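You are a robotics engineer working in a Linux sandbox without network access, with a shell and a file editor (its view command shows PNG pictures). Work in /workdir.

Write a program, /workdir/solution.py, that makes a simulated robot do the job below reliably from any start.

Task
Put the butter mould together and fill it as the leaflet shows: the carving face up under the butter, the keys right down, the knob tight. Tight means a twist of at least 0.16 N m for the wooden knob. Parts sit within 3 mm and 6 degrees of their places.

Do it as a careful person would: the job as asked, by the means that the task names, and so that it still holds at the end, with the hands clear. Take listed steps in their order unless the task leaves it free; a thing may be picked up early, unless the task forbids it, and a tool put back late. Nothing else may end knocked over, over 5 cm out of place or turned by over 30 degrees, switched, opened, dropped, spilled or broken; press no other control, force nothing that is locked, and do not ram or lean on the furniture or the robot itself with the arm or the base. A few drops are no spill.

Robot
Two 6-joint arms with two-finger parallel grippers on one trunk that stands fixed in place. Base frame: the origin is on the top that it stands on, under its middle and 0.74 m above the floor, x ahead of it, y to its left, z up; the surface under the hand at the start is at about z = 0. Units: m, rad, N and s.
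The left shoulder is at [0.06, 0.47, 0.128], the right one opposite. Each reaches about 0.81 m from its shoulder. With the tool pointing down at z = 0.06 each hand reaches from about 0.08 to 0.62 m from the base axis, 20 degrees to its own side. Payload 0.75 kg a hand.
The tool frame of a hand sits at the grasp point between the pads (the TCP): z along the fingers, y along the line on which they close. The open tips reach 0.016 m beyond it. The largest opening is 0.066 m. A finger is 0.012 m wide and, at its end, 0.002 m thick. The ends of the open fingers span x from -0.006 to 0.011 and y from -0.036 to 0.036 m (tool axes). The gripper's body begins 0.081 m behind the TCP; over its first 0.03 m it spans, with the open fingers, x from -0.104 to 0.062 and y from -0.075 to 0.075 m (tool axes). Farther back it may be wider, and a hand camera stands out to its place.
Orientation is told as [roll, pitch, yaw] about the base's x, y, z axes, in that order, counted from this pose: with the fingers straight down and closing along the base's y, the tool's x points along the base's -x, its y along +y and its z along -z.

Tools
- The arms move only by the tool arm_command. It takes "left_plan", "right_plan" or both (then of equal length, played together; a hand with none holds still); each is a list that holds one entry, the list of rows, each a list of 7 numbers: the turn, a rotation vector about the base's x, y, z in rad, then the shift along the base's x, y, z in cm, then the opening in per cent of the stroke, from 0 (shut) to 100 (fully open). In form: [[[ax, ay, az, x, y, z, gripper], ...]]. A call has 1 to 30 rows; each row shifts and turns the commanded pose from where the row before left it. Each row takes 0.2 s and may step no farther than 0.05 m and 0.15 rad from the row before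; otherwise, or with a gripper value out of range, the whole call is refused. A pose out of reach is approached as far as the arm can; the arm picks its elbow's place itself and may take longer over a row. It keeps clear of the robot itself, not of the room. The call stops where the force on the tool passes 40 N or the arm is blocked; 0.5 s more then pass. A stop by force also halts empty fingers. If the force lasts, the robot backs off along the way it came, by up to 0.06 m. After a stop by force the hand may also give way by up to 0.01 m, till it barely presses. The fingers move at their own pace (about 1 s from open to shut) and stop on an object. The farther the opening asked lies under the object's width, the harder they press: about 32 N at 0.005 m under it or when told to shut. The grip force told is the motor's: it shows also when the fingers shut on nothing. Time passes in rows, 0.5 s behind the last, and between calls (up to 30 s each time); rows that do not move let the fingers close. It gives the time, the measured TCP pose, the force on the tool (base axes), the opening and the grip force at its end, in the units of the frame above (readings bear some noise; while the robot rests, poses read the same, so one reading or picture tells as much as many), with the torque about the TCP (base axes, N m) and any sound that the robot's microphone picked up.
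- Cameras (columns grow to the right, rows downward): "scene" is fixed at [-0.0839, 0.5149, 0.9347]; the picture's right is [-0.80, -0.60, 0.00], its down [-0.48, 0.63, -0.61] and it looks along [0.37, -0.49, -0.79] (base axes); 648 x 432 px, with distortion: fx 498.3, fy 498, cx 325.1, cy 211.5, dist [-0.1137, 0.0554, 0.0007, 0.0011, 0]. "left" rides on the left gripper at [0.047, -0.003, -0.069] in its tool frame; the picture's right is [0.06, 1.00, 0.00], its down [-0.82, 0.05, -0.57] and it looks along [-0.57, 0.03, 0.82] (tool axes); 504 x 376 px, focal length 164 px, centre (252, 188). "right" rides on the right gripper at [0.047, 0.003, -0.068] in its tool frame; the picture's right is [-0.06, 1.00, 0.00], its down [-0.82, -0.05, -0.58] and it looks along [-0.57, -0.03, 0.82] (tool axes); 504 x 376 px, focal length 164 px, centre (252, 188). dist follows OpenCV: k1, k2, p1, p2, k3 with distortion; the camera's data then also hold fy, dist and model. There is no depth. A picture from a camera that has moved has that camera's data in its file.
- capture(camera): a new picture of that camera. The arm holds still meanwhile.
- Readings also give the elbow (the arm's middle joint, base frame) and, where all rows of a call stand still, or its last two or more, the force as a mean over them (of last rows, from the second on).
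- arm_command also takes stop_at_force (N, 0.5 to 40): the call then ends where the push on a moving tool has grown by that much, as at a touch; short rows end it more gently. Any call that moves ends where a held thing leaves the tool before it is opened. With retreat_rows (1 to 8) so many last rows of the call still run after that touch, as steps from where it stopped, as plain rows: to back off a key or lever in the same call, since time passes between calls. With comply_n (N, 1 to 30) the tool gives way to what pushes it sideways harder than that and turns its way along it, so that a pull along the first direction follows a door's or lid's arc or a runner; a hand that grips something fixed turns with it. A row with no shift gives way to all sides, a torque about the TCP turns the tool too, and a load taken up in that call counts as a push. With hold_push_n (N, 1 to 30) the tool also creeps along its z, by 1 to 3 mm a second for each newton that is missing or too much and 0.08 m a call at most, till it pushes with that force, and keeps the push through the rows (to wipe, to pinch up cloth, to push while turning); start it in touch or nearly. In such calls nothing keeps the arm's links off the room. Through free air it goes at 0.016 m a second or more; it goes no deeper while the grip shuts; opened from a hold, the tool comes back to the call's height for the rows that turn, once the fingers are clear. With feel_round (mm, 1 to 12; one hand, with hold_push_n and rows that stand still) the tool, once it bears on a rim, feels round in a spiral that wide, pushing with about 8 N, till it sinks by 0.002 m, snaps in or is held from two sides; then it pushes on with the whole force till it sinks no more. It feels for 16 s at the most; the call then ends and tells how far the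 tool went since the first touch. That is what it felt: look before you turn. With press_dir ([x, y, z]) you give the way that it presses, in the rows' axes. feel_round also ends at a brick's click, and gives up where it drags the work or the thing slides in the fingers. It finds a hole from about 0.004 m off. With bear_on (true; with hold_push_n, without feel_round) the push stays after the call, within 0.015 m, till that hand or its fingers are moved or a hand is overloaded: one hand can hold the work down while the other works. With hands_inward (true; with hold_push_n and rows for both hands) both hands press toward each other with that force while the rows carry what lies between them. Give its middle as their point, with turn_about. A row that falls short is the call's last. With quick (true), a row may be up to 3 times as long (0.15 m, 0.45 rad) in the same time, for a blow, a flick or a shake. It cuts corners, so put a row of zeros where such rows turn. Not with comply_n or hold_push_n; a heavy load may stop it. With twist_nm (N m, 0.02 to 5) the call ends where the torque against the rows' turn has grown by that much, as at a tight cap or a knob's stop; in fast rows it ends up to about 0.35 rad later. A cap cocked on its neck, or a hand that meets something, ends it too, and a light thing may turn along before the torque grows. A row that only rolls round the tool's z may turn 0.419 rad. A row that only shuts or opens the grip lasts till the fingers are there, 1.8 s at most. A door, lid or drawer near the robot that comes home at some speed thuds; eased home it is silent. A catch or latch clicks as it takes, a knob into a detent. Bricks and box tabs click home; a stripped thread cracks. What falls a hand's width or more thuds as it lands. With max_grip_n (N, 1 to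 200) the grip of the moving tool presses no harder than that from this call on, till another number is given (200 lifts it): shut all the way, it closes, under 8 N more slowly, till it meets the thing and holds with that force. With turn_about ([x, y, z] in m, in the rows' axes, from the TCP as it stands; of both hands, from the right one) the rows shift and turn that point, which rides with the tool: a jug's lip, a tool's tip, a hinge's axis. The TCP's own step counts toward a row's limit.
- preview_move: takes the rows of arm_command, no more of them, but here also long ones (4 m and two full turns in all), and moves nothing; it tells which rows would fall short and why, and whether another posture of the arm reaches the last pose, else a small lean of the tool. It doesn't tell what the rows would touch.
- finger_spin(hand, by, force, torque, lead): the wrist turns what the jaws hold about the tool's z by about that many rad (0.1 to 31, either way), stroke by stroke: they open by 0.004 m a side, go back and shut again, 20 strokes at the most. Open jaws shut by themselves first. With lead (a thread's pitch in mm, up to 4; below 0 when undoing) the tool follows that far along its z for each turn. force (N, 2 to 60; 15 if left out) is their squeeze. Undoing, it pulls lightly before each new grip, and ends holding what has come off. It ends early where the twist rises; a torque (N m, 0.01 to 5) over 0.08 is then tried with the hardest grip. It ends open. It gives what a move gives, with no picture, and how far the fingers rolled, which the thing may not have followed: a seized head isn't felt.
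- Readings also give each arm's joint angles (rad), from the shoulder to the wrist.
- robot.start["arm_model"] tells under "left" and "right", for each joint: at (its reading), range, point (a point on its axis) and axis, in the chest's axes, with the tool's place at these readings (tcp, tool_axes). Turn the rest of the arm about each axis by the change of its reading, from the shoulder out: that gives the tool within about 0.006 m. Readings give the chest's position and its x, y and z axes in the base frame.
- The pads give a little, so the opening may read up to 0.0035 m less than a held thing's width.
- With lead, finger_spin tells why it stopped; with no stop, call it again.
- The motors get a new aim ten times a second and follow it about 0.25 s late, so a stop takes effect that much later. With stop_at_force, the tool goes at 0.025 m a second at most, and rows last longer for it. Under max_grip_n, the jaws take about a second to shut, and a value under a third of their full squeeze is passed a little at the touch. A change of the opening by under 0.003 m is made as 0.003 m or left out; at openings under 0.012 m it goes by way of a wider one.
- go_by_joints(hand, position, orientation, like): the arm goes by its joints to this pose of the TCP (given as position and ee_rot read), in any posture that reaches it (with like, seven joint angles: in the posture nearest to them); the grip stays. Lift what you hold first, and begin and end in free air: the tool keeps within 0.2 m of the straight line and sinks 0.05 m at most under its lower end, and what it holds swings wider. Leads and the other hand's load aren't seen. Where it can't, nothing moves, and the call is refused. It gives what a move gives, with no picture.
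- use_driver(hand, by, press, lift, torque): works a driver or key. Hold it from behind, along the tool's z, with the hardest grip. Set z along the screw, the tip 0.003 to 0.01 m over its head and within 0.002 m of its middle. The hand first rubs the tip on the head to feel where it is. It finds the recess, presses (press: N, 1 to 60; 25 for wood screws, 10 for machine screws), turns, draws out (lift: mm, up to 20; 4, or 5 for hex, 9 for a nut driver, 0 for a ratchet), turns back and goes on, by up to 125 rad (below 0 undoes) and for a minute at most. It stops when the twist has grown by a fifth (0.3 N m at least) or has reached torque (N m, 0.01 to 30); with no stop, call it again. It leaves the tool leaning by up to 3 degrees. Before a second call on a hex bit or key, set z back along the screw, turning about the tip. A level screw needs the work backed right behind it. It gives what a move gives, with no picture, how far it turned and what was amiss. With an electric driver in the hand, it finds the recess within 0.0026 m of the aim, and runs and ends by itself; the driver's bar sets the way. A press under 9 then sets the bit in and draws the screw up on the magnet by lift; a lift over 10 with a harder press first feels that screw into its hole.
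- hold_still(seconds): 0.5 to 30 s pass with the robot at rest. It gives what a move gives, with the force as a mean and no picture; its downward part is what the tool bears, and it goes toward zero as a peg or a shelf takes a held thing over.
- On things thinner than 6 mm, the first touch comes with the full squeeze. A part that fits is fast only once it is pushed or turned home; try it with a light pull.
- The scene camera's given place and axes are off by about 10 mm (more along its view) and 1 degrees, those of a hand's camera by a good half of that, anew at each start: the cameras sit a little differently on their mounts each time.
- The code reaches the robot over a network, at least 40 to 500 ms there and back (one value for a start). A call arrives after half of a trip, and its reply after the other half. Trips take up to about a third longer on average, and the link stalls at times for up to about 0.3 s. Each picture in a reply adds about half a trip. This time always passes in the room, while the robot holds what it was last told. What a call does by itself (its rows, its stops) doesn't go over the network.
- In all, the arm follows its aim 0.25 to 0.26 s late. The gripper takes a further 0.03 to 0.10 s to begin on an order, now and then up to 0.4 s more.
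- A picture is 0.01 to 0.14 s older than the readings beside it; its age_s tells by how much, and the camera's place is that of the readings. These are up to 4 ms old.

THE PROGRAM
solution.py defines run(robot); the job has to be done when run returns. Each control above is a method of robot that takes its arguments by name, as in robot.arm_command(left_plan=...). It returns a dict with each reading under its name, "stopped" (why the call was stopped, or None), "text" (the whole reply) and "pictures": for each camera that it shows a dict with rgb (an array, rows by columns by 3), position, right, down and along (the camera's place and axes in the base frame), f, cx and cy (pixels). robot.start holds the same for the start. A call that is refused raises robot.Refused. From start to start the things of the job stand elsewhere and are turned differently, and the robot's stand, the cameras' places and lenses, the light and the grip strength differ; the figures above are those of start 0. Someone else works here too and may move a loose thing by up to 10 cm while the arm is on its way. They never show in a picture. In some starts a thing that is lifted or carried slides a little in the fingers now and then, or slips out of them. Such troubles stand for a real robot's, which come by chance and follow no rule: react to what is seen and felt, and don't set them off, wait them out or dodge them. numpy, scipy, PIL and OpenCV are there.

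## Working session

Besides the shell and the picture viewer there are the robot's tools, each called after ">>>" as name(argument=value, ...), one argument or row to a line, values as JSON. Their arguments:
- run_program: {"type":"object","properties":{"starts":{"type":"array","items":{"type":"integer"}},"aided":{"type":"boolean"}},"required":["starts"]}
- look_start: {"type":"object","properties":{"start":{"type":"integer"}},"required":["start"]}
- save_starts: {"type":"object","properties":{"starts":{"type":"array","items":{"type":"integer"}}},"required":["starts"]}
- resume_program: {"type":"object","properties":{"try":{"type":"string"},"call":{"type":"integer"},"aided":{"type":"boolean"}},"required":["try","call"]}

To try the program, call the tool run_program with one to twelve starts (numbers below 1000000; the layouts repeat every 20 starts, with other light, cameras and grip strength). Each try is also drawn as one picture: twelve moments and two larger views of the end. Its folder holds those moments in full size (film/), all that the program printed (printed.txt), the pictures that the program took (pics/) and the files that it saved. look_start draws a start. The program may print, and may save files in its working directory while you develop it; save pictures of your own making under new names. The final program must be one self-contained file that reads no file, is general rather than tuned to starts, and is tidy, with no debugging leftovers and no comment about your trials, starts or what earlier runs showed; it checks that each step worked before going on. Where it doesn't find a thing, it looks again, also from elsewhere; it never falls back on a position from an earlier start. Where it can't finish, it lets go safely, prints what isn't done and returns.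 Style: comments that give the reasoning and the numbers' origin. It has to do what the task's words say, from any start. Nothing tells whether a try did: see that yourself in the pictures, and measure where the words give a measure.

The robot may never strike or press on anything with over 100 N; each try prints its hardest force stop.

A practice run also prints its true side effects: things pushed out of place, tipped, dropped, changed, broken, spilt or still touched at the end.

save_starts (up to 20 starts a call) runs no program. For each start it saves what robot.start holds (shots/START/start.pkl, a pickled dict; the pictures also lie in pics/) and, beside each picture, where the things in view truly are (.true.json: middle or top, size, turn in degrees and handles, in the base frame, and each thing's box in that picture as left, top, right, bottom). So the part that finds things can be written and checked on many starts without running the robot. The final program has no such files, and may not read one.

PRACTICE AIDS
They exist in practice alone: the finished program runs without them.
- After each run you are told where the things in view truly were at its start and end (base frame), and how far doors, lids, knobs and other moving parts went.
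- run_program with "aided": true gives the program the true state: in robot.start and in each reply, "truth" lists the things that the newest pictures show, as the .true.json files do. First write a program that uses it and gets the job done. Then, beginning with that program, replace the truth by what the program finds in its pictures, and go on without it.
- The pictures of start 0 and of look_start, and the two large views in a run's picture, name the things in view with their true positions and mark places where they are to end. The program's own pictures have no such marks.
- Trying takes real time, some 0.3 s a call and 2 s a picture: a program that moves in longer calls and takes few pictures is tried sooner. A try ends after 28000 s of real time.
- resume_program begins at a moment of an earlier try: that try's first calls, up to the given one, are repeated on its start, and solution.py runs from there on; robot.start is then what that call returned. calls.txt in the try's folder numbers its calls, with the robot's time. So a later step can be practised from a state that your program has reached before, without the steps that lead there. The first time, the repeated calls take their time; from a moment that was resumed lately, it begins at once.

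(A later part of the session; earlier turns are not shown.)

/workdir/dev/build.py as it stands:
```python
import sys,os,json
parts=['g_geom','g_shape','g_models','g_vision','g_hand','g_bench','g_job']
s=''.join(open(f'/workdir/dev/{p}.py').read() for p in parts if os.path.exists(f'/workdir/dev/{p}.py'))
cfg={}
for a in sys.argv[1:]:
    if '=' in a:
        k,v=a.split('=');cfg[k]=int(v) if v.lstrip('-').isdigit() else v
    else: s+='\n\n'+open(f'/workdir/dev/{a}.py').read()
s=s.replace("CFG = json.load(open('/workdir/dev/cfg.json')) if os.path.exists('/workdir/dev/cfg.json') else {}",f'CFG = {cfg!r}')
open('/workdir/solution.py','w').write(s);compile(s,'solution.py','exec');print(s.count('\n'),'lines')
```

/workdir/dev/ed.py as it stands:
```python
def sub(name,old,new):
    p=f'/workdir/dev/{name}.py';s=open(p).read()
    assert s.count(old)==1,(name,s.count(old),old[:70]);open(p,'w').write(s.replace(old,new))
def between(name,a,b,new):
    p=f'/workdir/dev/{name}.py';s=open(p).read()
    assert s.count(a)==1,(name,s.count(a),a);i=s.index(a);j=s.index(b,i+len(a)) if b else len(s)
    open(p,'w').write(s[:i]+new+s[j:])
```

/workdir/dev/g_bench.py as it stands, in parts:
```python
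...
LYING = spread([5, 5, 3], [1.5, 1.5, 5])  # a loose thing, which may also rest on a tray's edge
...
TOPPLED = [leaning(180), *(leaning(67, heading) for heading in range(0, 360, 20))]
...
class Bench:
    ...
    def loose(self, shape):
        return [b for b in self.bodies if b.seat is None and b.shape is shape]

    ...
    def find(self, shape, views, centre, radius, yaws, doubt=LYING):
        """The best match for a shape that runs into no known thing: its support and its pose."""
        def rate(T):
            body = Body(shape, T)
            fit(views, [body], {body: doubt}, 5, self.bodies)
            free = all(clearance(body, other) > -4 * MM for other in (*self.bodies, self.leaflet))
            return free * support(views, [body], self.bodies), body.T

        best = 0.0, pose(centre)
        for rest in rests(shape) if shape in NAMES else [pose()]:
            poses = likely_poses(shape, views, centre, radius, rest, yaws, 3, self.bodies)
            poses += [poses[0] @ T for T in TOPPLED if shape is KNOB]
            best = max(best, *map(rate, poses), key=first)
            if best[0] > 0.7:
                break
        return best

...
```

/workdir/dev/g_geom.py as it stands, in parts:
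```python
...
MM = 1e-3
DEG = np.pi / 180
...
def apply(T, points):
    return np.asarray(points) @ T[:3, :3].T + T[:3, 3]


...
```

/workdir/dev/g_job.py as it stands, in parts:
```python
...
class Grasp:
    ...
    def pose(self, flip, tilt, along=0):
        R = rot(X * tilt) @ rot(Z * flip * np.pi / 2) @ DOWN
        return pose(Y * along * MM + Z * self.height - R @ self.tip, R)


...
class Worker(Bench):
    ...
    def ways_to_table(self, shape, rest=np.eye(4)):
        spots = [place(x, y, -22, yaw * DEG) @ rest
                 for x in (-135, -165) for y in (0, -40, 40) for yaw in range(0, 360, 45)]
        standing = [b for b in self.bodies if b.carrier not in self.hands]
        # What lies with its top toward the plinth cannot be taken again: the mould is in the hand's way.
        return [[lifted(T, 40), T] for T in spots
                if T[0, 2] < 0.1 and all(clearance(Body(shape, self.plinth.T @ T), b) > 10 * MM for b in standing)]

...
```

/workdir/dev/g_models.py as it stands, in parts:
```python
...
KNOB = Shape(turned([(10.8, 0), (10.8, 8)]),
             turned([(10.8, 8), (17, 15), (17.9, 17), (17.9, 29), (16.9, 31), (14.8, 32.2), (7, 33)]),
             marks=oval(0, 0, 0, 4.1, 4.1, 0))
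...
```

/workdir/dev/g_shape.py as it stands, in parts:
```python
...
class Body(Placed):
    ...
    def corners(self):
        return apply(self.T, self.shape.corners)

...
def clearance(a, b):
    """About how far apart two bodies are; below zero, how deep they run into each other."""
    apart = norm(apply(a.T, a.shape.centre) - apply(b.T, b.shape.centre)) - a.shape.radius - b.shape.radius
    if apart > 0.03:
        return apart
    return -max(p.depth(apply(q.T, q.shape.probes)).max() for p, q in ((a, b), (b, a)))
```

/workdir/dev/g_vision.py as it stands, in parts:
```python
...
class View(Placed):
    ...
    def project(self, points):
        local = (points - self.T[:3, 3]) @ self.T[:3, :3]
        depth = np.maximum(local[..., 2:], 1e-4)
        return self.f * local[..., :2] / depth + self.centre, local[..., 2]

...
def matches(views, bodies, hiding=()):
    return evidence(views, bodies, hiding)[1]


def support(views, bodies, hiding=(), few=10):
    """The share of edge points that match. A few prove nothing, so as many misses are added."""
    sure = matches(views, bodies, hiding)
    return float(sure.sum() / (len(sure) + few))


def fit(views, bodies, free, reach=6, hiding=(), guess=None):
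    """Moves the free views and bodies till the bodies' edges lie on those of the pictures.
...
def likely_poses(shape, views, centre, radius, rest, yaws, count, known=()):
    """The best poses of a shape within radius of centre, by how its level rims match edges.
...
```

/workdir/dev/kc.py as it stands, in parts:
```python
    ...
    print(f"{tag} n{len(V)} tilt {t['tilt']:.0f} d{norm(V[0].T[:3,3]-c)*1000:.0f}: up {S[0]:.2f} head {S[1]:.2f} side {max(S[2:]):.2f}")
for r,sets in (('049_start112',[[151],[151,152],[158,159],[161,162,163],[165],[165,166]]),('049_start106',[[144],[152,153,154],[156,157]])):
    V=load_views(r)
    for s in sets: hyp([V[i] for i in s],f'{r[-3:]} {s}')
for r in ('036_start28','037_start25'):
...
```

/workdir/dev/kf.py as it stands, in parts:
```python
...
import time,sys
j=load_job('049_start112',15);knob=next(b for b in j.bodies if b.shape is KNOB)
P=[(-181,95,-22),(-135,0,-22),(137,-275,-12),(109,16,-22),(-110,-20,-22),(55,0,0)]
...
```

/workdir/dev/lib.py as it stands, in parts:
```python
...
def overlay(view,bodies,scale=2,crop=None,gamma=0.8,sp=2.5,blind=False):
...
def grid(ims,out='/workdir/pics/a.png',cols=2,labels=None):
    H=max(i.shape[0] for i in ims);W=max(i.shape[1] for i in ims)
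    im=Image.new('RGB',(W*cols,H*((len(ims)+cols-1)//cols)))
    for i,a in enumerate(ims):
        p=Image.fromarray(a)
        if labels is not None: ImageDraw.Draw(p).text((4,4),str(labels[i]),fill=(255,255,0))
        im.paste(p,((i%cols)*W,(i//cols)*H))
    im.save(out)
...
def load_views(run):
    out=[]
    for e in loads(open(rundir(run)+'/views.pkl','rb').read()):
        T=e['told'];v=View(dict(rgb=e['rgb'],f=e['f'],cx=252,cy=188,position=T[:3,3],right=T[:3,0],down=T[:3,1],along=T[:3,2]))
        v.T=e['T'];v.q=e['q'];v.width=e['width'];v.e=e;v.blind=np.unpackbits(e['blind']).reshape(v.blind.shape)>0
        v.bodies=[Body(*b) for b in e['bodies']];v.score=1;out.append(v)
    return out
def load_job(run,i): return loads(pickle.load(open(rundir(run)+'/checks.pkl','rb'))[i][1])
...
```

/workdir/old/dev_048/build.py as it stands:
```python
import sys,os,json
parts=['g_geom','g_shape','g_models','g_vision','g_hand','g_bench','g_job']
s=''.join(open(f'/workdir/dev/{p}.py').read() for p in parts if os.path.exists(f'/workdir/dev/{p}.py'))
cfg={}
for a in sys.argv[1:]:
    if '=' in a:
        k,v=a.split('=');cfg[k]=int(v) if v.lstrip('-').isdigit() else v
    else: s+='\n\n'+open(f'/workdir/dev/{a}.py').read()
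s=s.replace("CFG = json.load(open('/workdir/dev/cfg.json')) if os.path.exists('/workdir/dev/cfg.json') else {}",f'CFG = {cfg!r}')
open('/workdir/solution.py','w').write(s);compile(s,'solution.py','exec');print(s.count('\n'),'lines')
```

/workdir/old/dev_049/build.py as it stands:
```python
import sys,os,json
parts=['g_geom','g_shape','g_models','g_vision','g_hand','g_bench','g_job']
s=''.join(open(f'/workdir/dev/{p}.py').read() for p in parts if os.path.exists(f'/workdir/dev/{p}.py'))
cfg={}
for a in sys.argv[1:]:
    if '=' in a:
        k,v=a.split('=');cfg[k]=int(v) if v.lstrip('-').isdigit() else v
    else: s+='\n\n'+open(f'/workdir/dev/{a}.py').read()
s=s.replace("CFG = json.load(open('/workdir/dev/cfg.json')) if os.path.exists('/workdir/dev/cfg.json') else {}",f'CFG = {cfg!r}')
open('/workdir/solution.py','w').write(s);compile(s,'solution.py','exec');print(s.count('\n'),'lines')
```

View /workdir/pics/a.png

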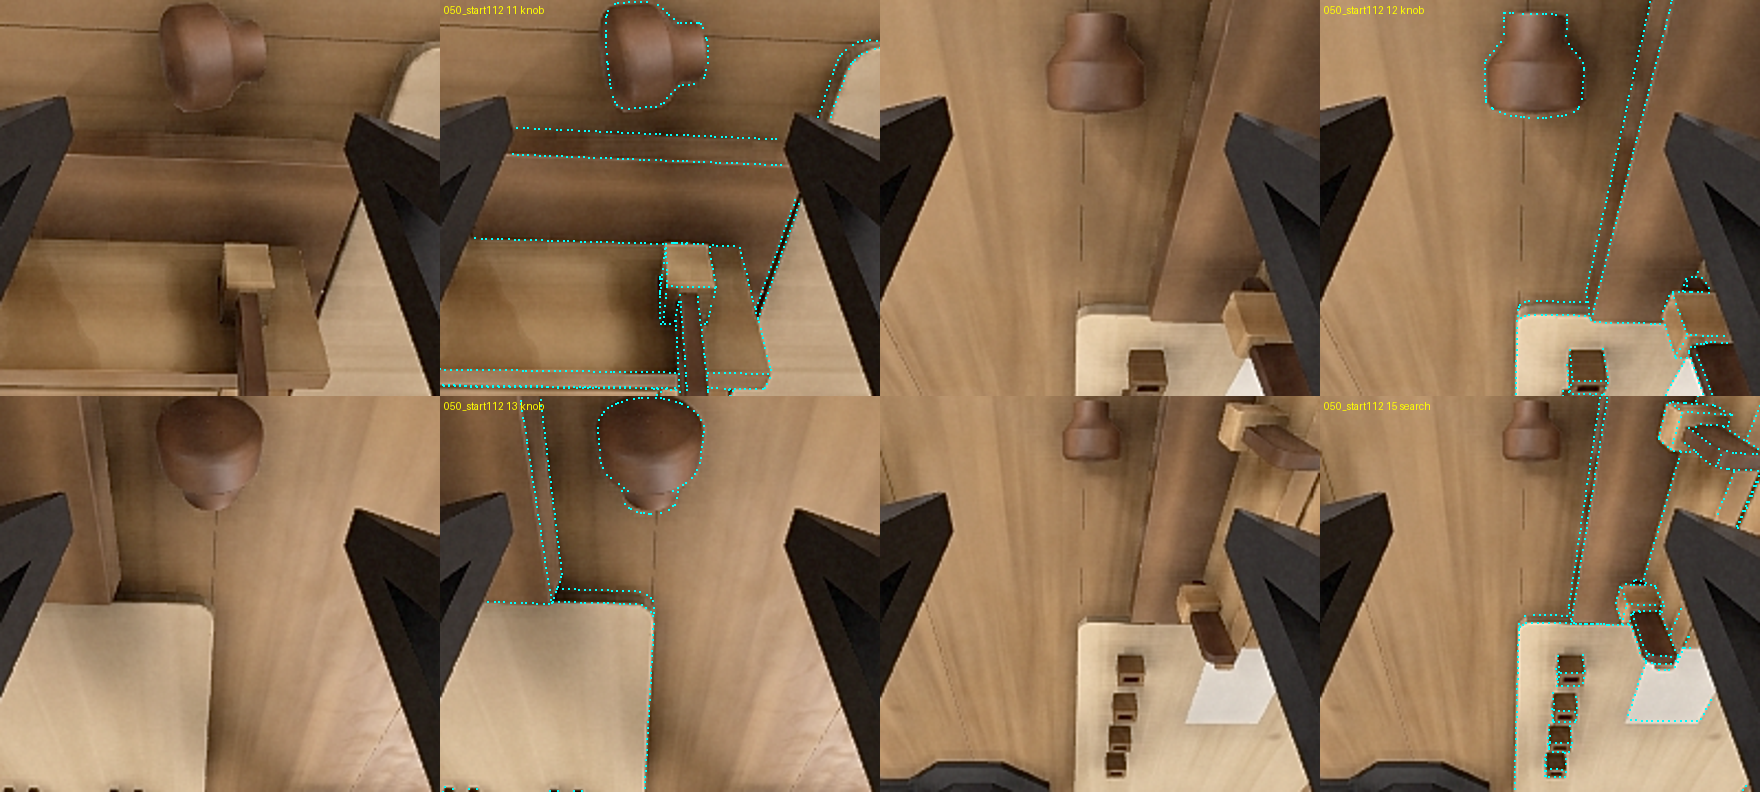

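```bash
cd /workdir; cat > dev/kc2.py <<'E'
exec(open('/workdir/dev/lib.py').read())
import time
def case(V,tag):
    B=V[-1].bodies;t=[x for v in V for x in v.e['truth'] or [] if x['name']=='wooden knob']
    if not t: return
    t=t[-1];c=np.array(t['centre']);others=[b for b in B if b.shape is not KNOB]
    rest=pose(Z*(0 if c[2]<0.022 else 0.01))
    P=likely_poses(KNOB,V,c*[1,1,0]+[.004,-.003,0],0.03,rest,[0.],3,others)
    print(tag,'tilt',t['tilt'],'cands',[((p[:2,3]-c[:2])/MM).round(0) for p in P])
    for name,base,reach in (('c0',P[0],5),('c0',P[0],10),('c1',P[1],10),('true+5',pose(c*[1,1,0]+[.004,-.003,0])@rest,8)):
        S=[];t0=time.time()
        for T in [np.eye(4),*TOPPLED]:
            b=Body(KNOB,base@T);fit(V,[b],{b:LYING},reach,others);s1=support(V,[b],others)
            fit(V,[b],{b:LYING},4,others);S.append((s1,support(V,[b],others)))
        S=np.array(S);print('   ',name,reach,'up',S[0],'head',S[1],'side',S[2:].max(0),f'{time.time()-t0:.1f}s')
V=load_views('050_start112')
for s in ([0,1,2],[11,12,13],[14,15,16],[18,19,20]): case([V[i] for i in s],f'050 {s}')
E
export OMP_NUM_THREADS=1 OPENBLAS_NUM_THREADS=1; python3 dev/kc2.py
```

```text
050 [0, 1, 2] tilt 180 cands [array([-4., -1.]), array([  0., -13.]), array([ 8., -1.])]
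    c0 5 up [0.77 0.76] head [0.79 0.79] side [0.51 0.53] 1.0s
    c0 10 up [0.77 0.76] head [0.79 0.79] side [0.53 0.57] 1.1s
    c1 10 up [0.4  0.77] head [0.35 0.35] side [0.56 0.57] 1.1s
    true+5 8 up [0.77 0.76] head [0.79 0.79] side [0.57 0.57] 1.2s
050 [11, 12, 13] tilt 67 cands [array([-4., -7.]), array([0., 5.]), array([-12.,   5.])]
    c0 5 up [0.35 0.45] head [0.36 0.37] side [0.47 0.72] 1.0s
    c0 10 up [0.47 0.48] head [0.37 0.38] side [0.72 0.72] 1.2s
    c1 10 up [0.44 0.45] head [0.4 0.4] side [0.72 0.72] 1.2s
    true+5 8 up [0.44 0.44] head [0.39 0.39] side [0.72 0.72] 1.2s
050 [14, 15, 16] tilt 67 cands [array([-4., -9.]), array([-4.,  3.]), array([8., 1.])]
    c0 5 up [0.48 0.49] head [0.46 0.49] side [0.52 0.54] 0.9s
    c0 10 up [0.45 0.5 ] head [0.46 0.49] side [0.72 0.73] 1.1s
    c1 10 up [0.47 0.48] head [0.48 0.49] side [0.72 0.73] 1.1s
    true+5 8 up [0.49 0.51] head [0.46 0.45] side [0.72 0.73] 1.1s
050 [18, 19, 20] tilt 67 cands [array([-2., -7.]), array([0., 5.]), array([-12.,   5.])]
    c0 5 up [0.45 0.45] head [0.37 0.37] side [0.48 0.69] 1.0s
    c0 10 up [0.45 0.46] head [0.37 0.4 ] side [0.71 0.71] 1.2s
    c1 10 up [0.44 0.44] head [0.39 0.4 ] side [0.71 0.71] 1.2s
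    true+5 8 up [0.43 0.43] head [0.38 0.4 ] side [0.72 0.71] 1.2s
```

```bash
cd /workdir; cat > dev/kc3.py <<'E'
exec(open('/workdir/dev/lib.py').read())
V=load_views('050_start112')[:3]
B=V[-1].bodies;t=[x for v in V for x in v.e['truth'] or [] if x['name']=='wooden knob'][-1];c=np.array(t['centre']);others=[b for b in B if b.shape is not KNOB]
ims=[];base=pose(c*[1,1,0]+[.002,-.001,0]);H=[]
for T in (np.eye(4),TOPPLED[0]):
    b=Body(KNOB,base@T);fit(V,[b],{b:LYING},8,others);H.append(b);print(apply(b.T,KNOB.centre)/MM,c/MM,[(round(support([v],[b],others),2),len(matches([v],[b],others))) for v in V])
for bs in ([],H[:1],H[1:]):
    for v in V:
        u,w=v.project(c)[0];ims.append(overlay(v,bs,4,(int(u)-50,int(w)-42,int(u)+50,int(w)+42)))
grid(ims,cols=3)
E
export OMP_NUM_THREADS=1 OPENBLAS_NUM_THREADS=1; python3 dev/kc3.py
```

```text
[151.74 109.76   6.63] [154. 113.  17.] [(0.68, 61), (0.71, 62), (0.71, 63)]
[151.81 109.66  18.13] [154. 113.  17.] [(0.73, 106), (0.74, 109), (0.77, 110)]
```

View /workdir/pics/a.png

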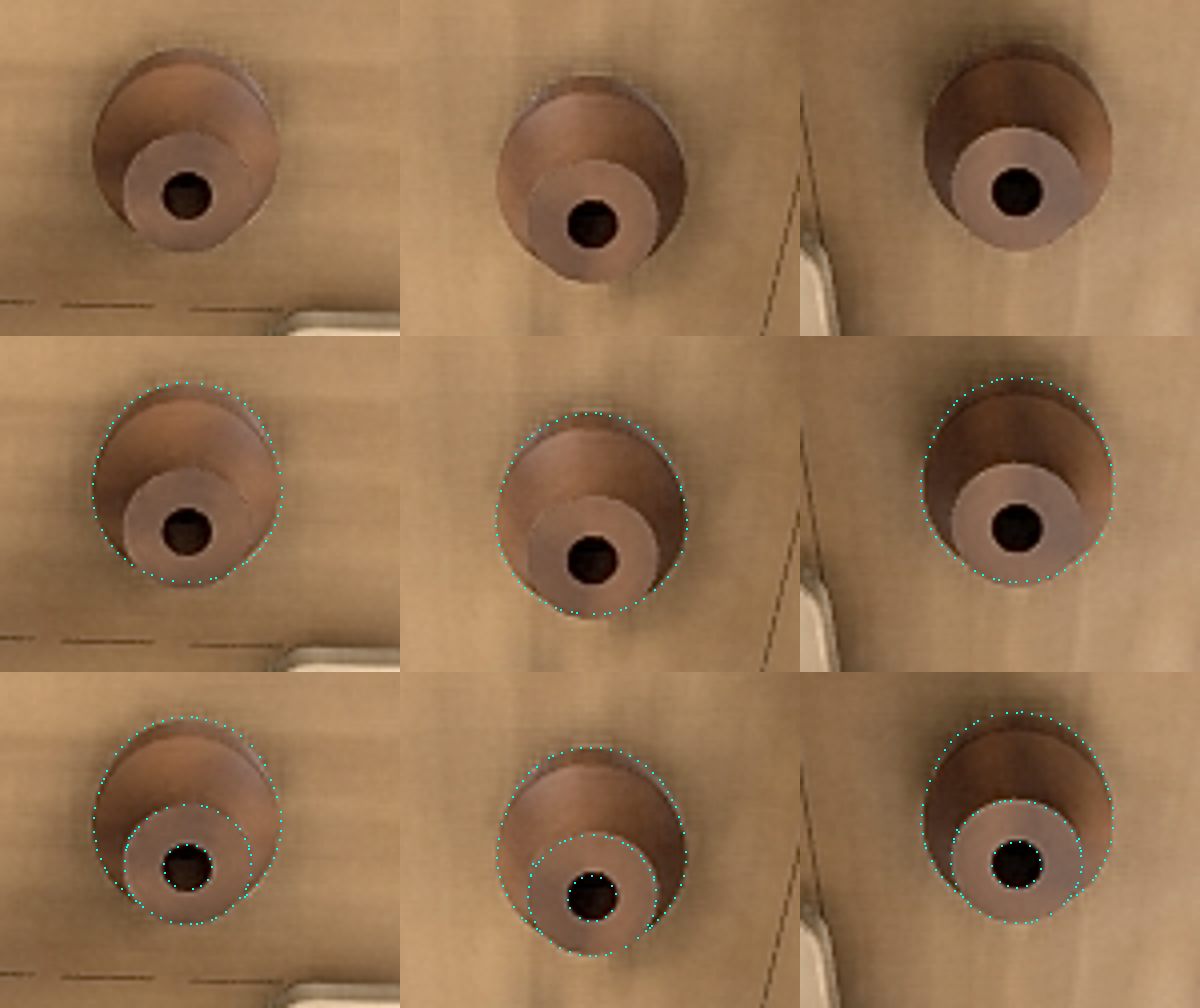

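```bash
cd /workdir; python3 - <<'E'
exec(open('/workdir/dev/ed.py').read())
sub('g_bench','''        def rate(T):
            body = Body(shape, T)
            fit(views, [body], {body: doubt}, 5, self.bodies)
            free = all(clearance(body, other) > -4 * MM for other in (*self.bodies, self.leaflet))
            return free * support(views, [body], self.bodies), body.T
''','''        def rate(T, reach=5):
            body = Body(shape, T)
            fit(views, [body], {body: doubt}, reach, self.bodies)
            room = min(body.corners[:, 2].min(), *[clearance(body, other) for other in (*self.bodies, self.leaflet)])
            return (room > -4 * MM) * support(views, [body], self.bodies), body.T
''')
sub('g_bench','''            poses += [poses[0] @ T for T in TOPPLED if shape is KNOB]
            best = max(best, *map(rate, poses), key=first)
''','''            toppled = [rate(poses[0] @ T, 10) for T in TOPPLED if shape is KNOB]
            best = max(best, *map(rate, poses), *toppled, key=first)
''')
sub('g_job','''        standing = [b for b in self.bodies if b.carrier not in self.hands]
''','''        standing = [b for b in self.bodies if b.carrier not in self.hands and [b] != self.loose(shape)]
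''')
E
cat > dev/kc4.py <<'E'
exec(open('/workdir/dev/lib.py').read())
import time
j=load_job('049_start112',15)
def case(V,tag):
    B=V[-1].bodies;t=[x for v in V for x in v.e['truth'] or [] if x['name']=='wooden knob']
    if not t: return
    t=t[-1];c=np.array(t['centre']);j.bodies=[b for b in B if b.shape is not KNOB];t0=time.time()
    s,T=j.find(KNOB,V,c*[1,1,0]+[.004,-.003,0],0.03,[0.])
    print(tag,'tilt',t['tilt'],f'-> {np.arccos(T[2,2])/DEG:.0f} score {s:.2f} off',(apply(T,KNOB.centre)-c)/MM,f'{time.time()-t0:.1f}s')
V=load_views('050_start112')
for s in ([0,1,2],[11,12,13],[14,15,16],[18,19,20],[21,22,23]): case([V[i] for i in s],f'050 {s}')
for r,sets in (('049_start112',[[151,152],[158,159],[161,162,163],[165,166]]),('049_start106',[[152,153,154],[156,157]])):
    V=load_views(r)
    for s in sets: case([V[i] for i in s],f'{r[-3:]} {s}')
for r in ('049_start110','049_start111','049_start113','049_start114','049_start115'):
    V=load_views(r);i=[k for k,v in enumerate(V) if v.e['label']=='knob'][0]
    case(V[i:i+2],f'{r} {i}')
E
export OMP_NUM_THREADS=1 OPENBLAS_NUM_THREADS=1; python3 dev/kc4.py; python3 dev/build.py x_dev resume=049_start112 first=15 troubles=4
```

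```text
050 [0, 1, 2] tilt 180 -> 180 score 0.79 off [-2.2  -3.35  1.19] 0.8s
050 [11, 12, 13] tilt 67 -> 68 score 0.72 off [-1.15 -1.22 -0.21] 1.5s
050 [14, 15, 16] tilt 67 -> 69 score 0.72 off [-1.05 -1.19  1.03] 0.7s
050 [18, 19, 20] tilt 67 -> 68 score 0.71 off [-0.61 -1.43 -0.38] 1.5s
050 [21, 22, 23] tilt 67 -> 68 score 0.67 off [-0.63 -1.28 -0.89] 2.1s
112 [151, 152] tilt 0 -> 0 score 0.84 off [ 6.94  1.88 -1.55] 0.5s
112 [158, 159] tilt 0 -> 0 score 0.65 off [-0.74 -1.37  2.41] 1.6s
112 [161, 162, 163] tilt 180 -> 179 score 0.79 off [-2.13 -3.23  1.98] 0.7s
112 [165, 166] tilt 180 -> 179 score 0.80 off [-2.35 -3.12  1.29] 0.5s
106 [152, 153, 154] tilt 180 -> 179 score 0.81 off [ 1.01 -1.62  1.82] 0.7s
106 [156, 157] tilt 180 -> 178 score 0.74 off [ 1.1  -1.    0.72] 0.5s
049_start110 141 tilt 0 -> 0 score 0.84 off [-13.86  -4.68  -1.98] 0.5s
049_start111 155 tilt 0 -> 0 score 0.84 off [ 3.49  2.72 -2.41] 0.5s
049_start113 154 tilt 0 -> 0 score 0.85 off [  9.53 -10.08  -1.3 ] 0.5s
049_start114 144 tilt 0 -> 1 score 0.86 off [-7.32 -4.58 -1.02] 0.5s
049_start115 155 tilt 0 -> 1 score 0.85 off [-5.89 -5.87 -0.94] 0.5s
2172 lines
```

>>> resume_program(
  try="049_start112",
  call=590,
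  aided=true,
)

```text
start 112: the program ran to its end; ended at 1506 s after 203 calls; force stops 0; side effects: none; picture: runs/051_start112/film.png
truly, at the start (base frame, m): mould plinth middle [0.335, 0.015, 0.011], turned -90.0 degrees; end board middle [0.302, 0.25, 0.045], turned -90.0 degrees; side board middle [0.262, 0.38, 0.041], turned -90.0 degrees; end board middle [0.302, 0.18, 0.045], turned -90.0 degrees; side board middle [0.347, 0.38, 0.041], turned -90.0 degrees; walnut key middle [0.251, -0.155, 0.046], turned -90.0 degrees; walnut key middle [0.25, -0.215, 0.046], turned -90.0 degrees; walnut key middle [0.25, -0.275, 0.046], turned -90.0 degrees; walnut key middle [0.25, -0.335, 0.046], turned -90.0 degrees; carved block middle [0.468, 0.261, 0.016], turned 127.0 degrees; butter block middle [0.404, -0.15, 0.029], turned 176.0 degrees; presser plate middle [0.346, -0.379, 0.032], turned -77.0 degrees; wooden knob middle [0.438, -0.272, 0.027], turned -167.0 degrees; butter board middle [0.362, -0.28, 0.016], turned -90.0 degrees; mould board middle [0.362, 0.31, 0.011], turned -90.0 degrees; butter mould leaflet middle [0.635, 0.015, 0.133], turned -90.0 degrees
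truly, at the end (base frame, m): mould plinth middle [0.333, 0.015, 0.011], turned -91.0 degrees; end board middle [0.331, -0.044, 0.049], turned -92.0 degrees; side board middle [0.298, 0.016, 0.053], turned -92.0 degrees; end board middle [0.334, 0.074, 0.049], turned -91.0 degrees; side board middle [0.367, 0.014, 0.053], turned -91.0 degrees; walnut key middle [0.384, 0.073, 0.066], turned -91.0 degrees; walnut key middle [0.284, 0.075, 0.066], turned 88.0 degrees; walnut key middle [0.382, -0.045, 0.066], turned -91.0 degrees; walnut key middle [0.281, -0.043, 0.066], turned 88.0 degrees; presser plate middle [0.333, 0.015, 0.094], turned -93.0 degrees; wooden knob middle [0.333, 0.015, 0.121], turned -94.0 degrees; mould board middle [0.362, 0.31, 0.011], turned -90.0 degrees; butter board middle [0.362, -0.28, 0.016], turned -90.0 degrees
The mould is together and filled, and the knob is tight.
15:knob@590 16:end@792 t 1506 cpu 49
```

```bash
cd /workdir; grep -n "locate\|plan\|grip\|true\|thread" runs/051_start112/log.txt | cut -c1-170 | head -50; mkdir -p old/dev_051 && cp dev/g_*.py dev/x_dev.py old/dev_051/; python3 dev/build.py x_dev troubles=7
```

```text
8:[598 1042s] locate knob True 0.78 at [-181.     94.53   12.57] [-179.64    1.53   -0.24] 3
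9:[598 1042s] plan left knob 21.75 2.0943951023931953 z [ 0.   -0.83  0.56] x [-0.    0.56  0.83]
10:[598 1042s] plan right knob inf None None
11:[598 1042s] plan left knob 21.75 2.0943951023931953 z [ 0.   -0.83  0.56] x [-0.    0.56  0.83]
12:[598 1042s] plan right knob inf None None
20:[606 1075s] grip 0 -> 34.1 32.8
22:[608 1077s]    true wooden [0.153, 0.112, 0.05] -134.0 180;
26:[611 1087s]    true wooden [0.199, 0.058, 0.196] 7.0 60;
35:[613 1094s]    true wooden [0.196, 0.057, 0.047] 2.0 78;
44:[615 1096s]    true wooden [0.198, 0.057, 0.027] 2.0 78;
55:[619 1101s]    true wooden [0.199, 0.056, 0.017] 3.0 77;
59:[621 1104s] grip 52 -> 52.1 0.0
61:[623 1107s]    true wooden [0.194, 0.06, 0.016] 6.0 68;
70:[632 1136s] locate knob True 0.72 at [-137.37   58.08  -11.93] [67.46 -4.71 -7.86] 3
71:[632 1136s] plan left knob 1.46 0.0 z [ 0.   -0.57 -0.82] x [-0.    0.82 -0.57]
72:[632 1136s] plan left knob 1.46 0.0 z [ 0.   -0.57 -0.82] x [-0.    0.82 -0.57]
80:[640 1165s] grip 0 -> 34.3 33.1
82:[642 1167s]    true wooden [0.191, 0.061, 0.047] 6.0 68;
86:[644 1175s]    true wooden [0.195, 0.01, 0.162] 80.0 13;
95:[646 1181s]    true wooden [0.194, 0.016, 0.045] 80.0 1;
104:[648 1184s]    true wooden [0.196, 0.016, 0.026] 80.0 1;
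115:[652 1188s]    true wooden [0.198, 0.016, 0.017] 80.0 1;
119:[654 1192s] grip 52 -> 52.3 0.1
129:[664 1220s] locate knob True 0.69 at [-137.41   -1.81  -21.63] [1.2  1.25 0.16] 3
130:[664 1220s] plan left knob 0.00 0.0 z [ 0.  0. -1.] x [-0.  1.  0.]
138:[672 1242s] grip 0 -> 34.3 33.2
140:[674 1244s]    true wooden [0.196, 0.016, 0.049] 80.0 0;
144:[677 1256s]    true wooden [0.334, 0.015, 0.154] -101.0 2;
153:[679 1258s]    true wooden [0.332, 0.014, 0.16] -101.0 1;
162:[681 1261s]    true wooden [0.332, 0.015, 0.14] -101.0 1;
177:[689 1271s]    true wooden [0.334, 0.014, 0.128] -101.0 0;
186:[692 1281s]    true wooden [0.334, 0.013, 0.127] -39.0 0;
194:[692 1281s] thread True [-0.51 -2.08  5.44] [('presser', [0.334, 0.013, 0.094]), ('wooden', [0.334, 0.013, 0.127])]
197:[694 1285s] grip 52 -> 52.3 0.1
218:[703 1304s] grip 0 -> 34.8 9.8
220:[706 1314s] grip 52 -> 51.6 0.0
222:[709 1323s]    true wooden [0.334, 0.013, 0.126] 26.0 0;
242:[715 1333s] grip 0 -> 34.8 10.0
244:[718 1343s] grip 52 -> 51.8 0.0
246:[721 1352s]    true wooden [0.333, 0.015, 0.125] 91.0 0;
268:[729 1365s] grip 0 -> 35.0 10.2
270:[732 1375s] grip 52 -> 52.1 0.1
272:[735 1384s]    true wooden [0.332, 0.014, 0.124] 154.0 0;
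292:[741 1394s] grip 0 -> 35.0 10.1
294:[744 1404s] grip 52 -> 52.1 0.0
296:[747 1413s]    true wooden [0.332, 0.014, 0.123] -143.0 0;
318:[755 1426s] grip 0 -> 34.8 10.0
320:[758 1436s] grip 52 -> 51.8 0.1
322:[761 1446s]    true wooden [0.332, 0.015, 0.122] -79.0 0;
340:[765 1452s] grip 0 -> 34.8 9.8
2172 lines
```

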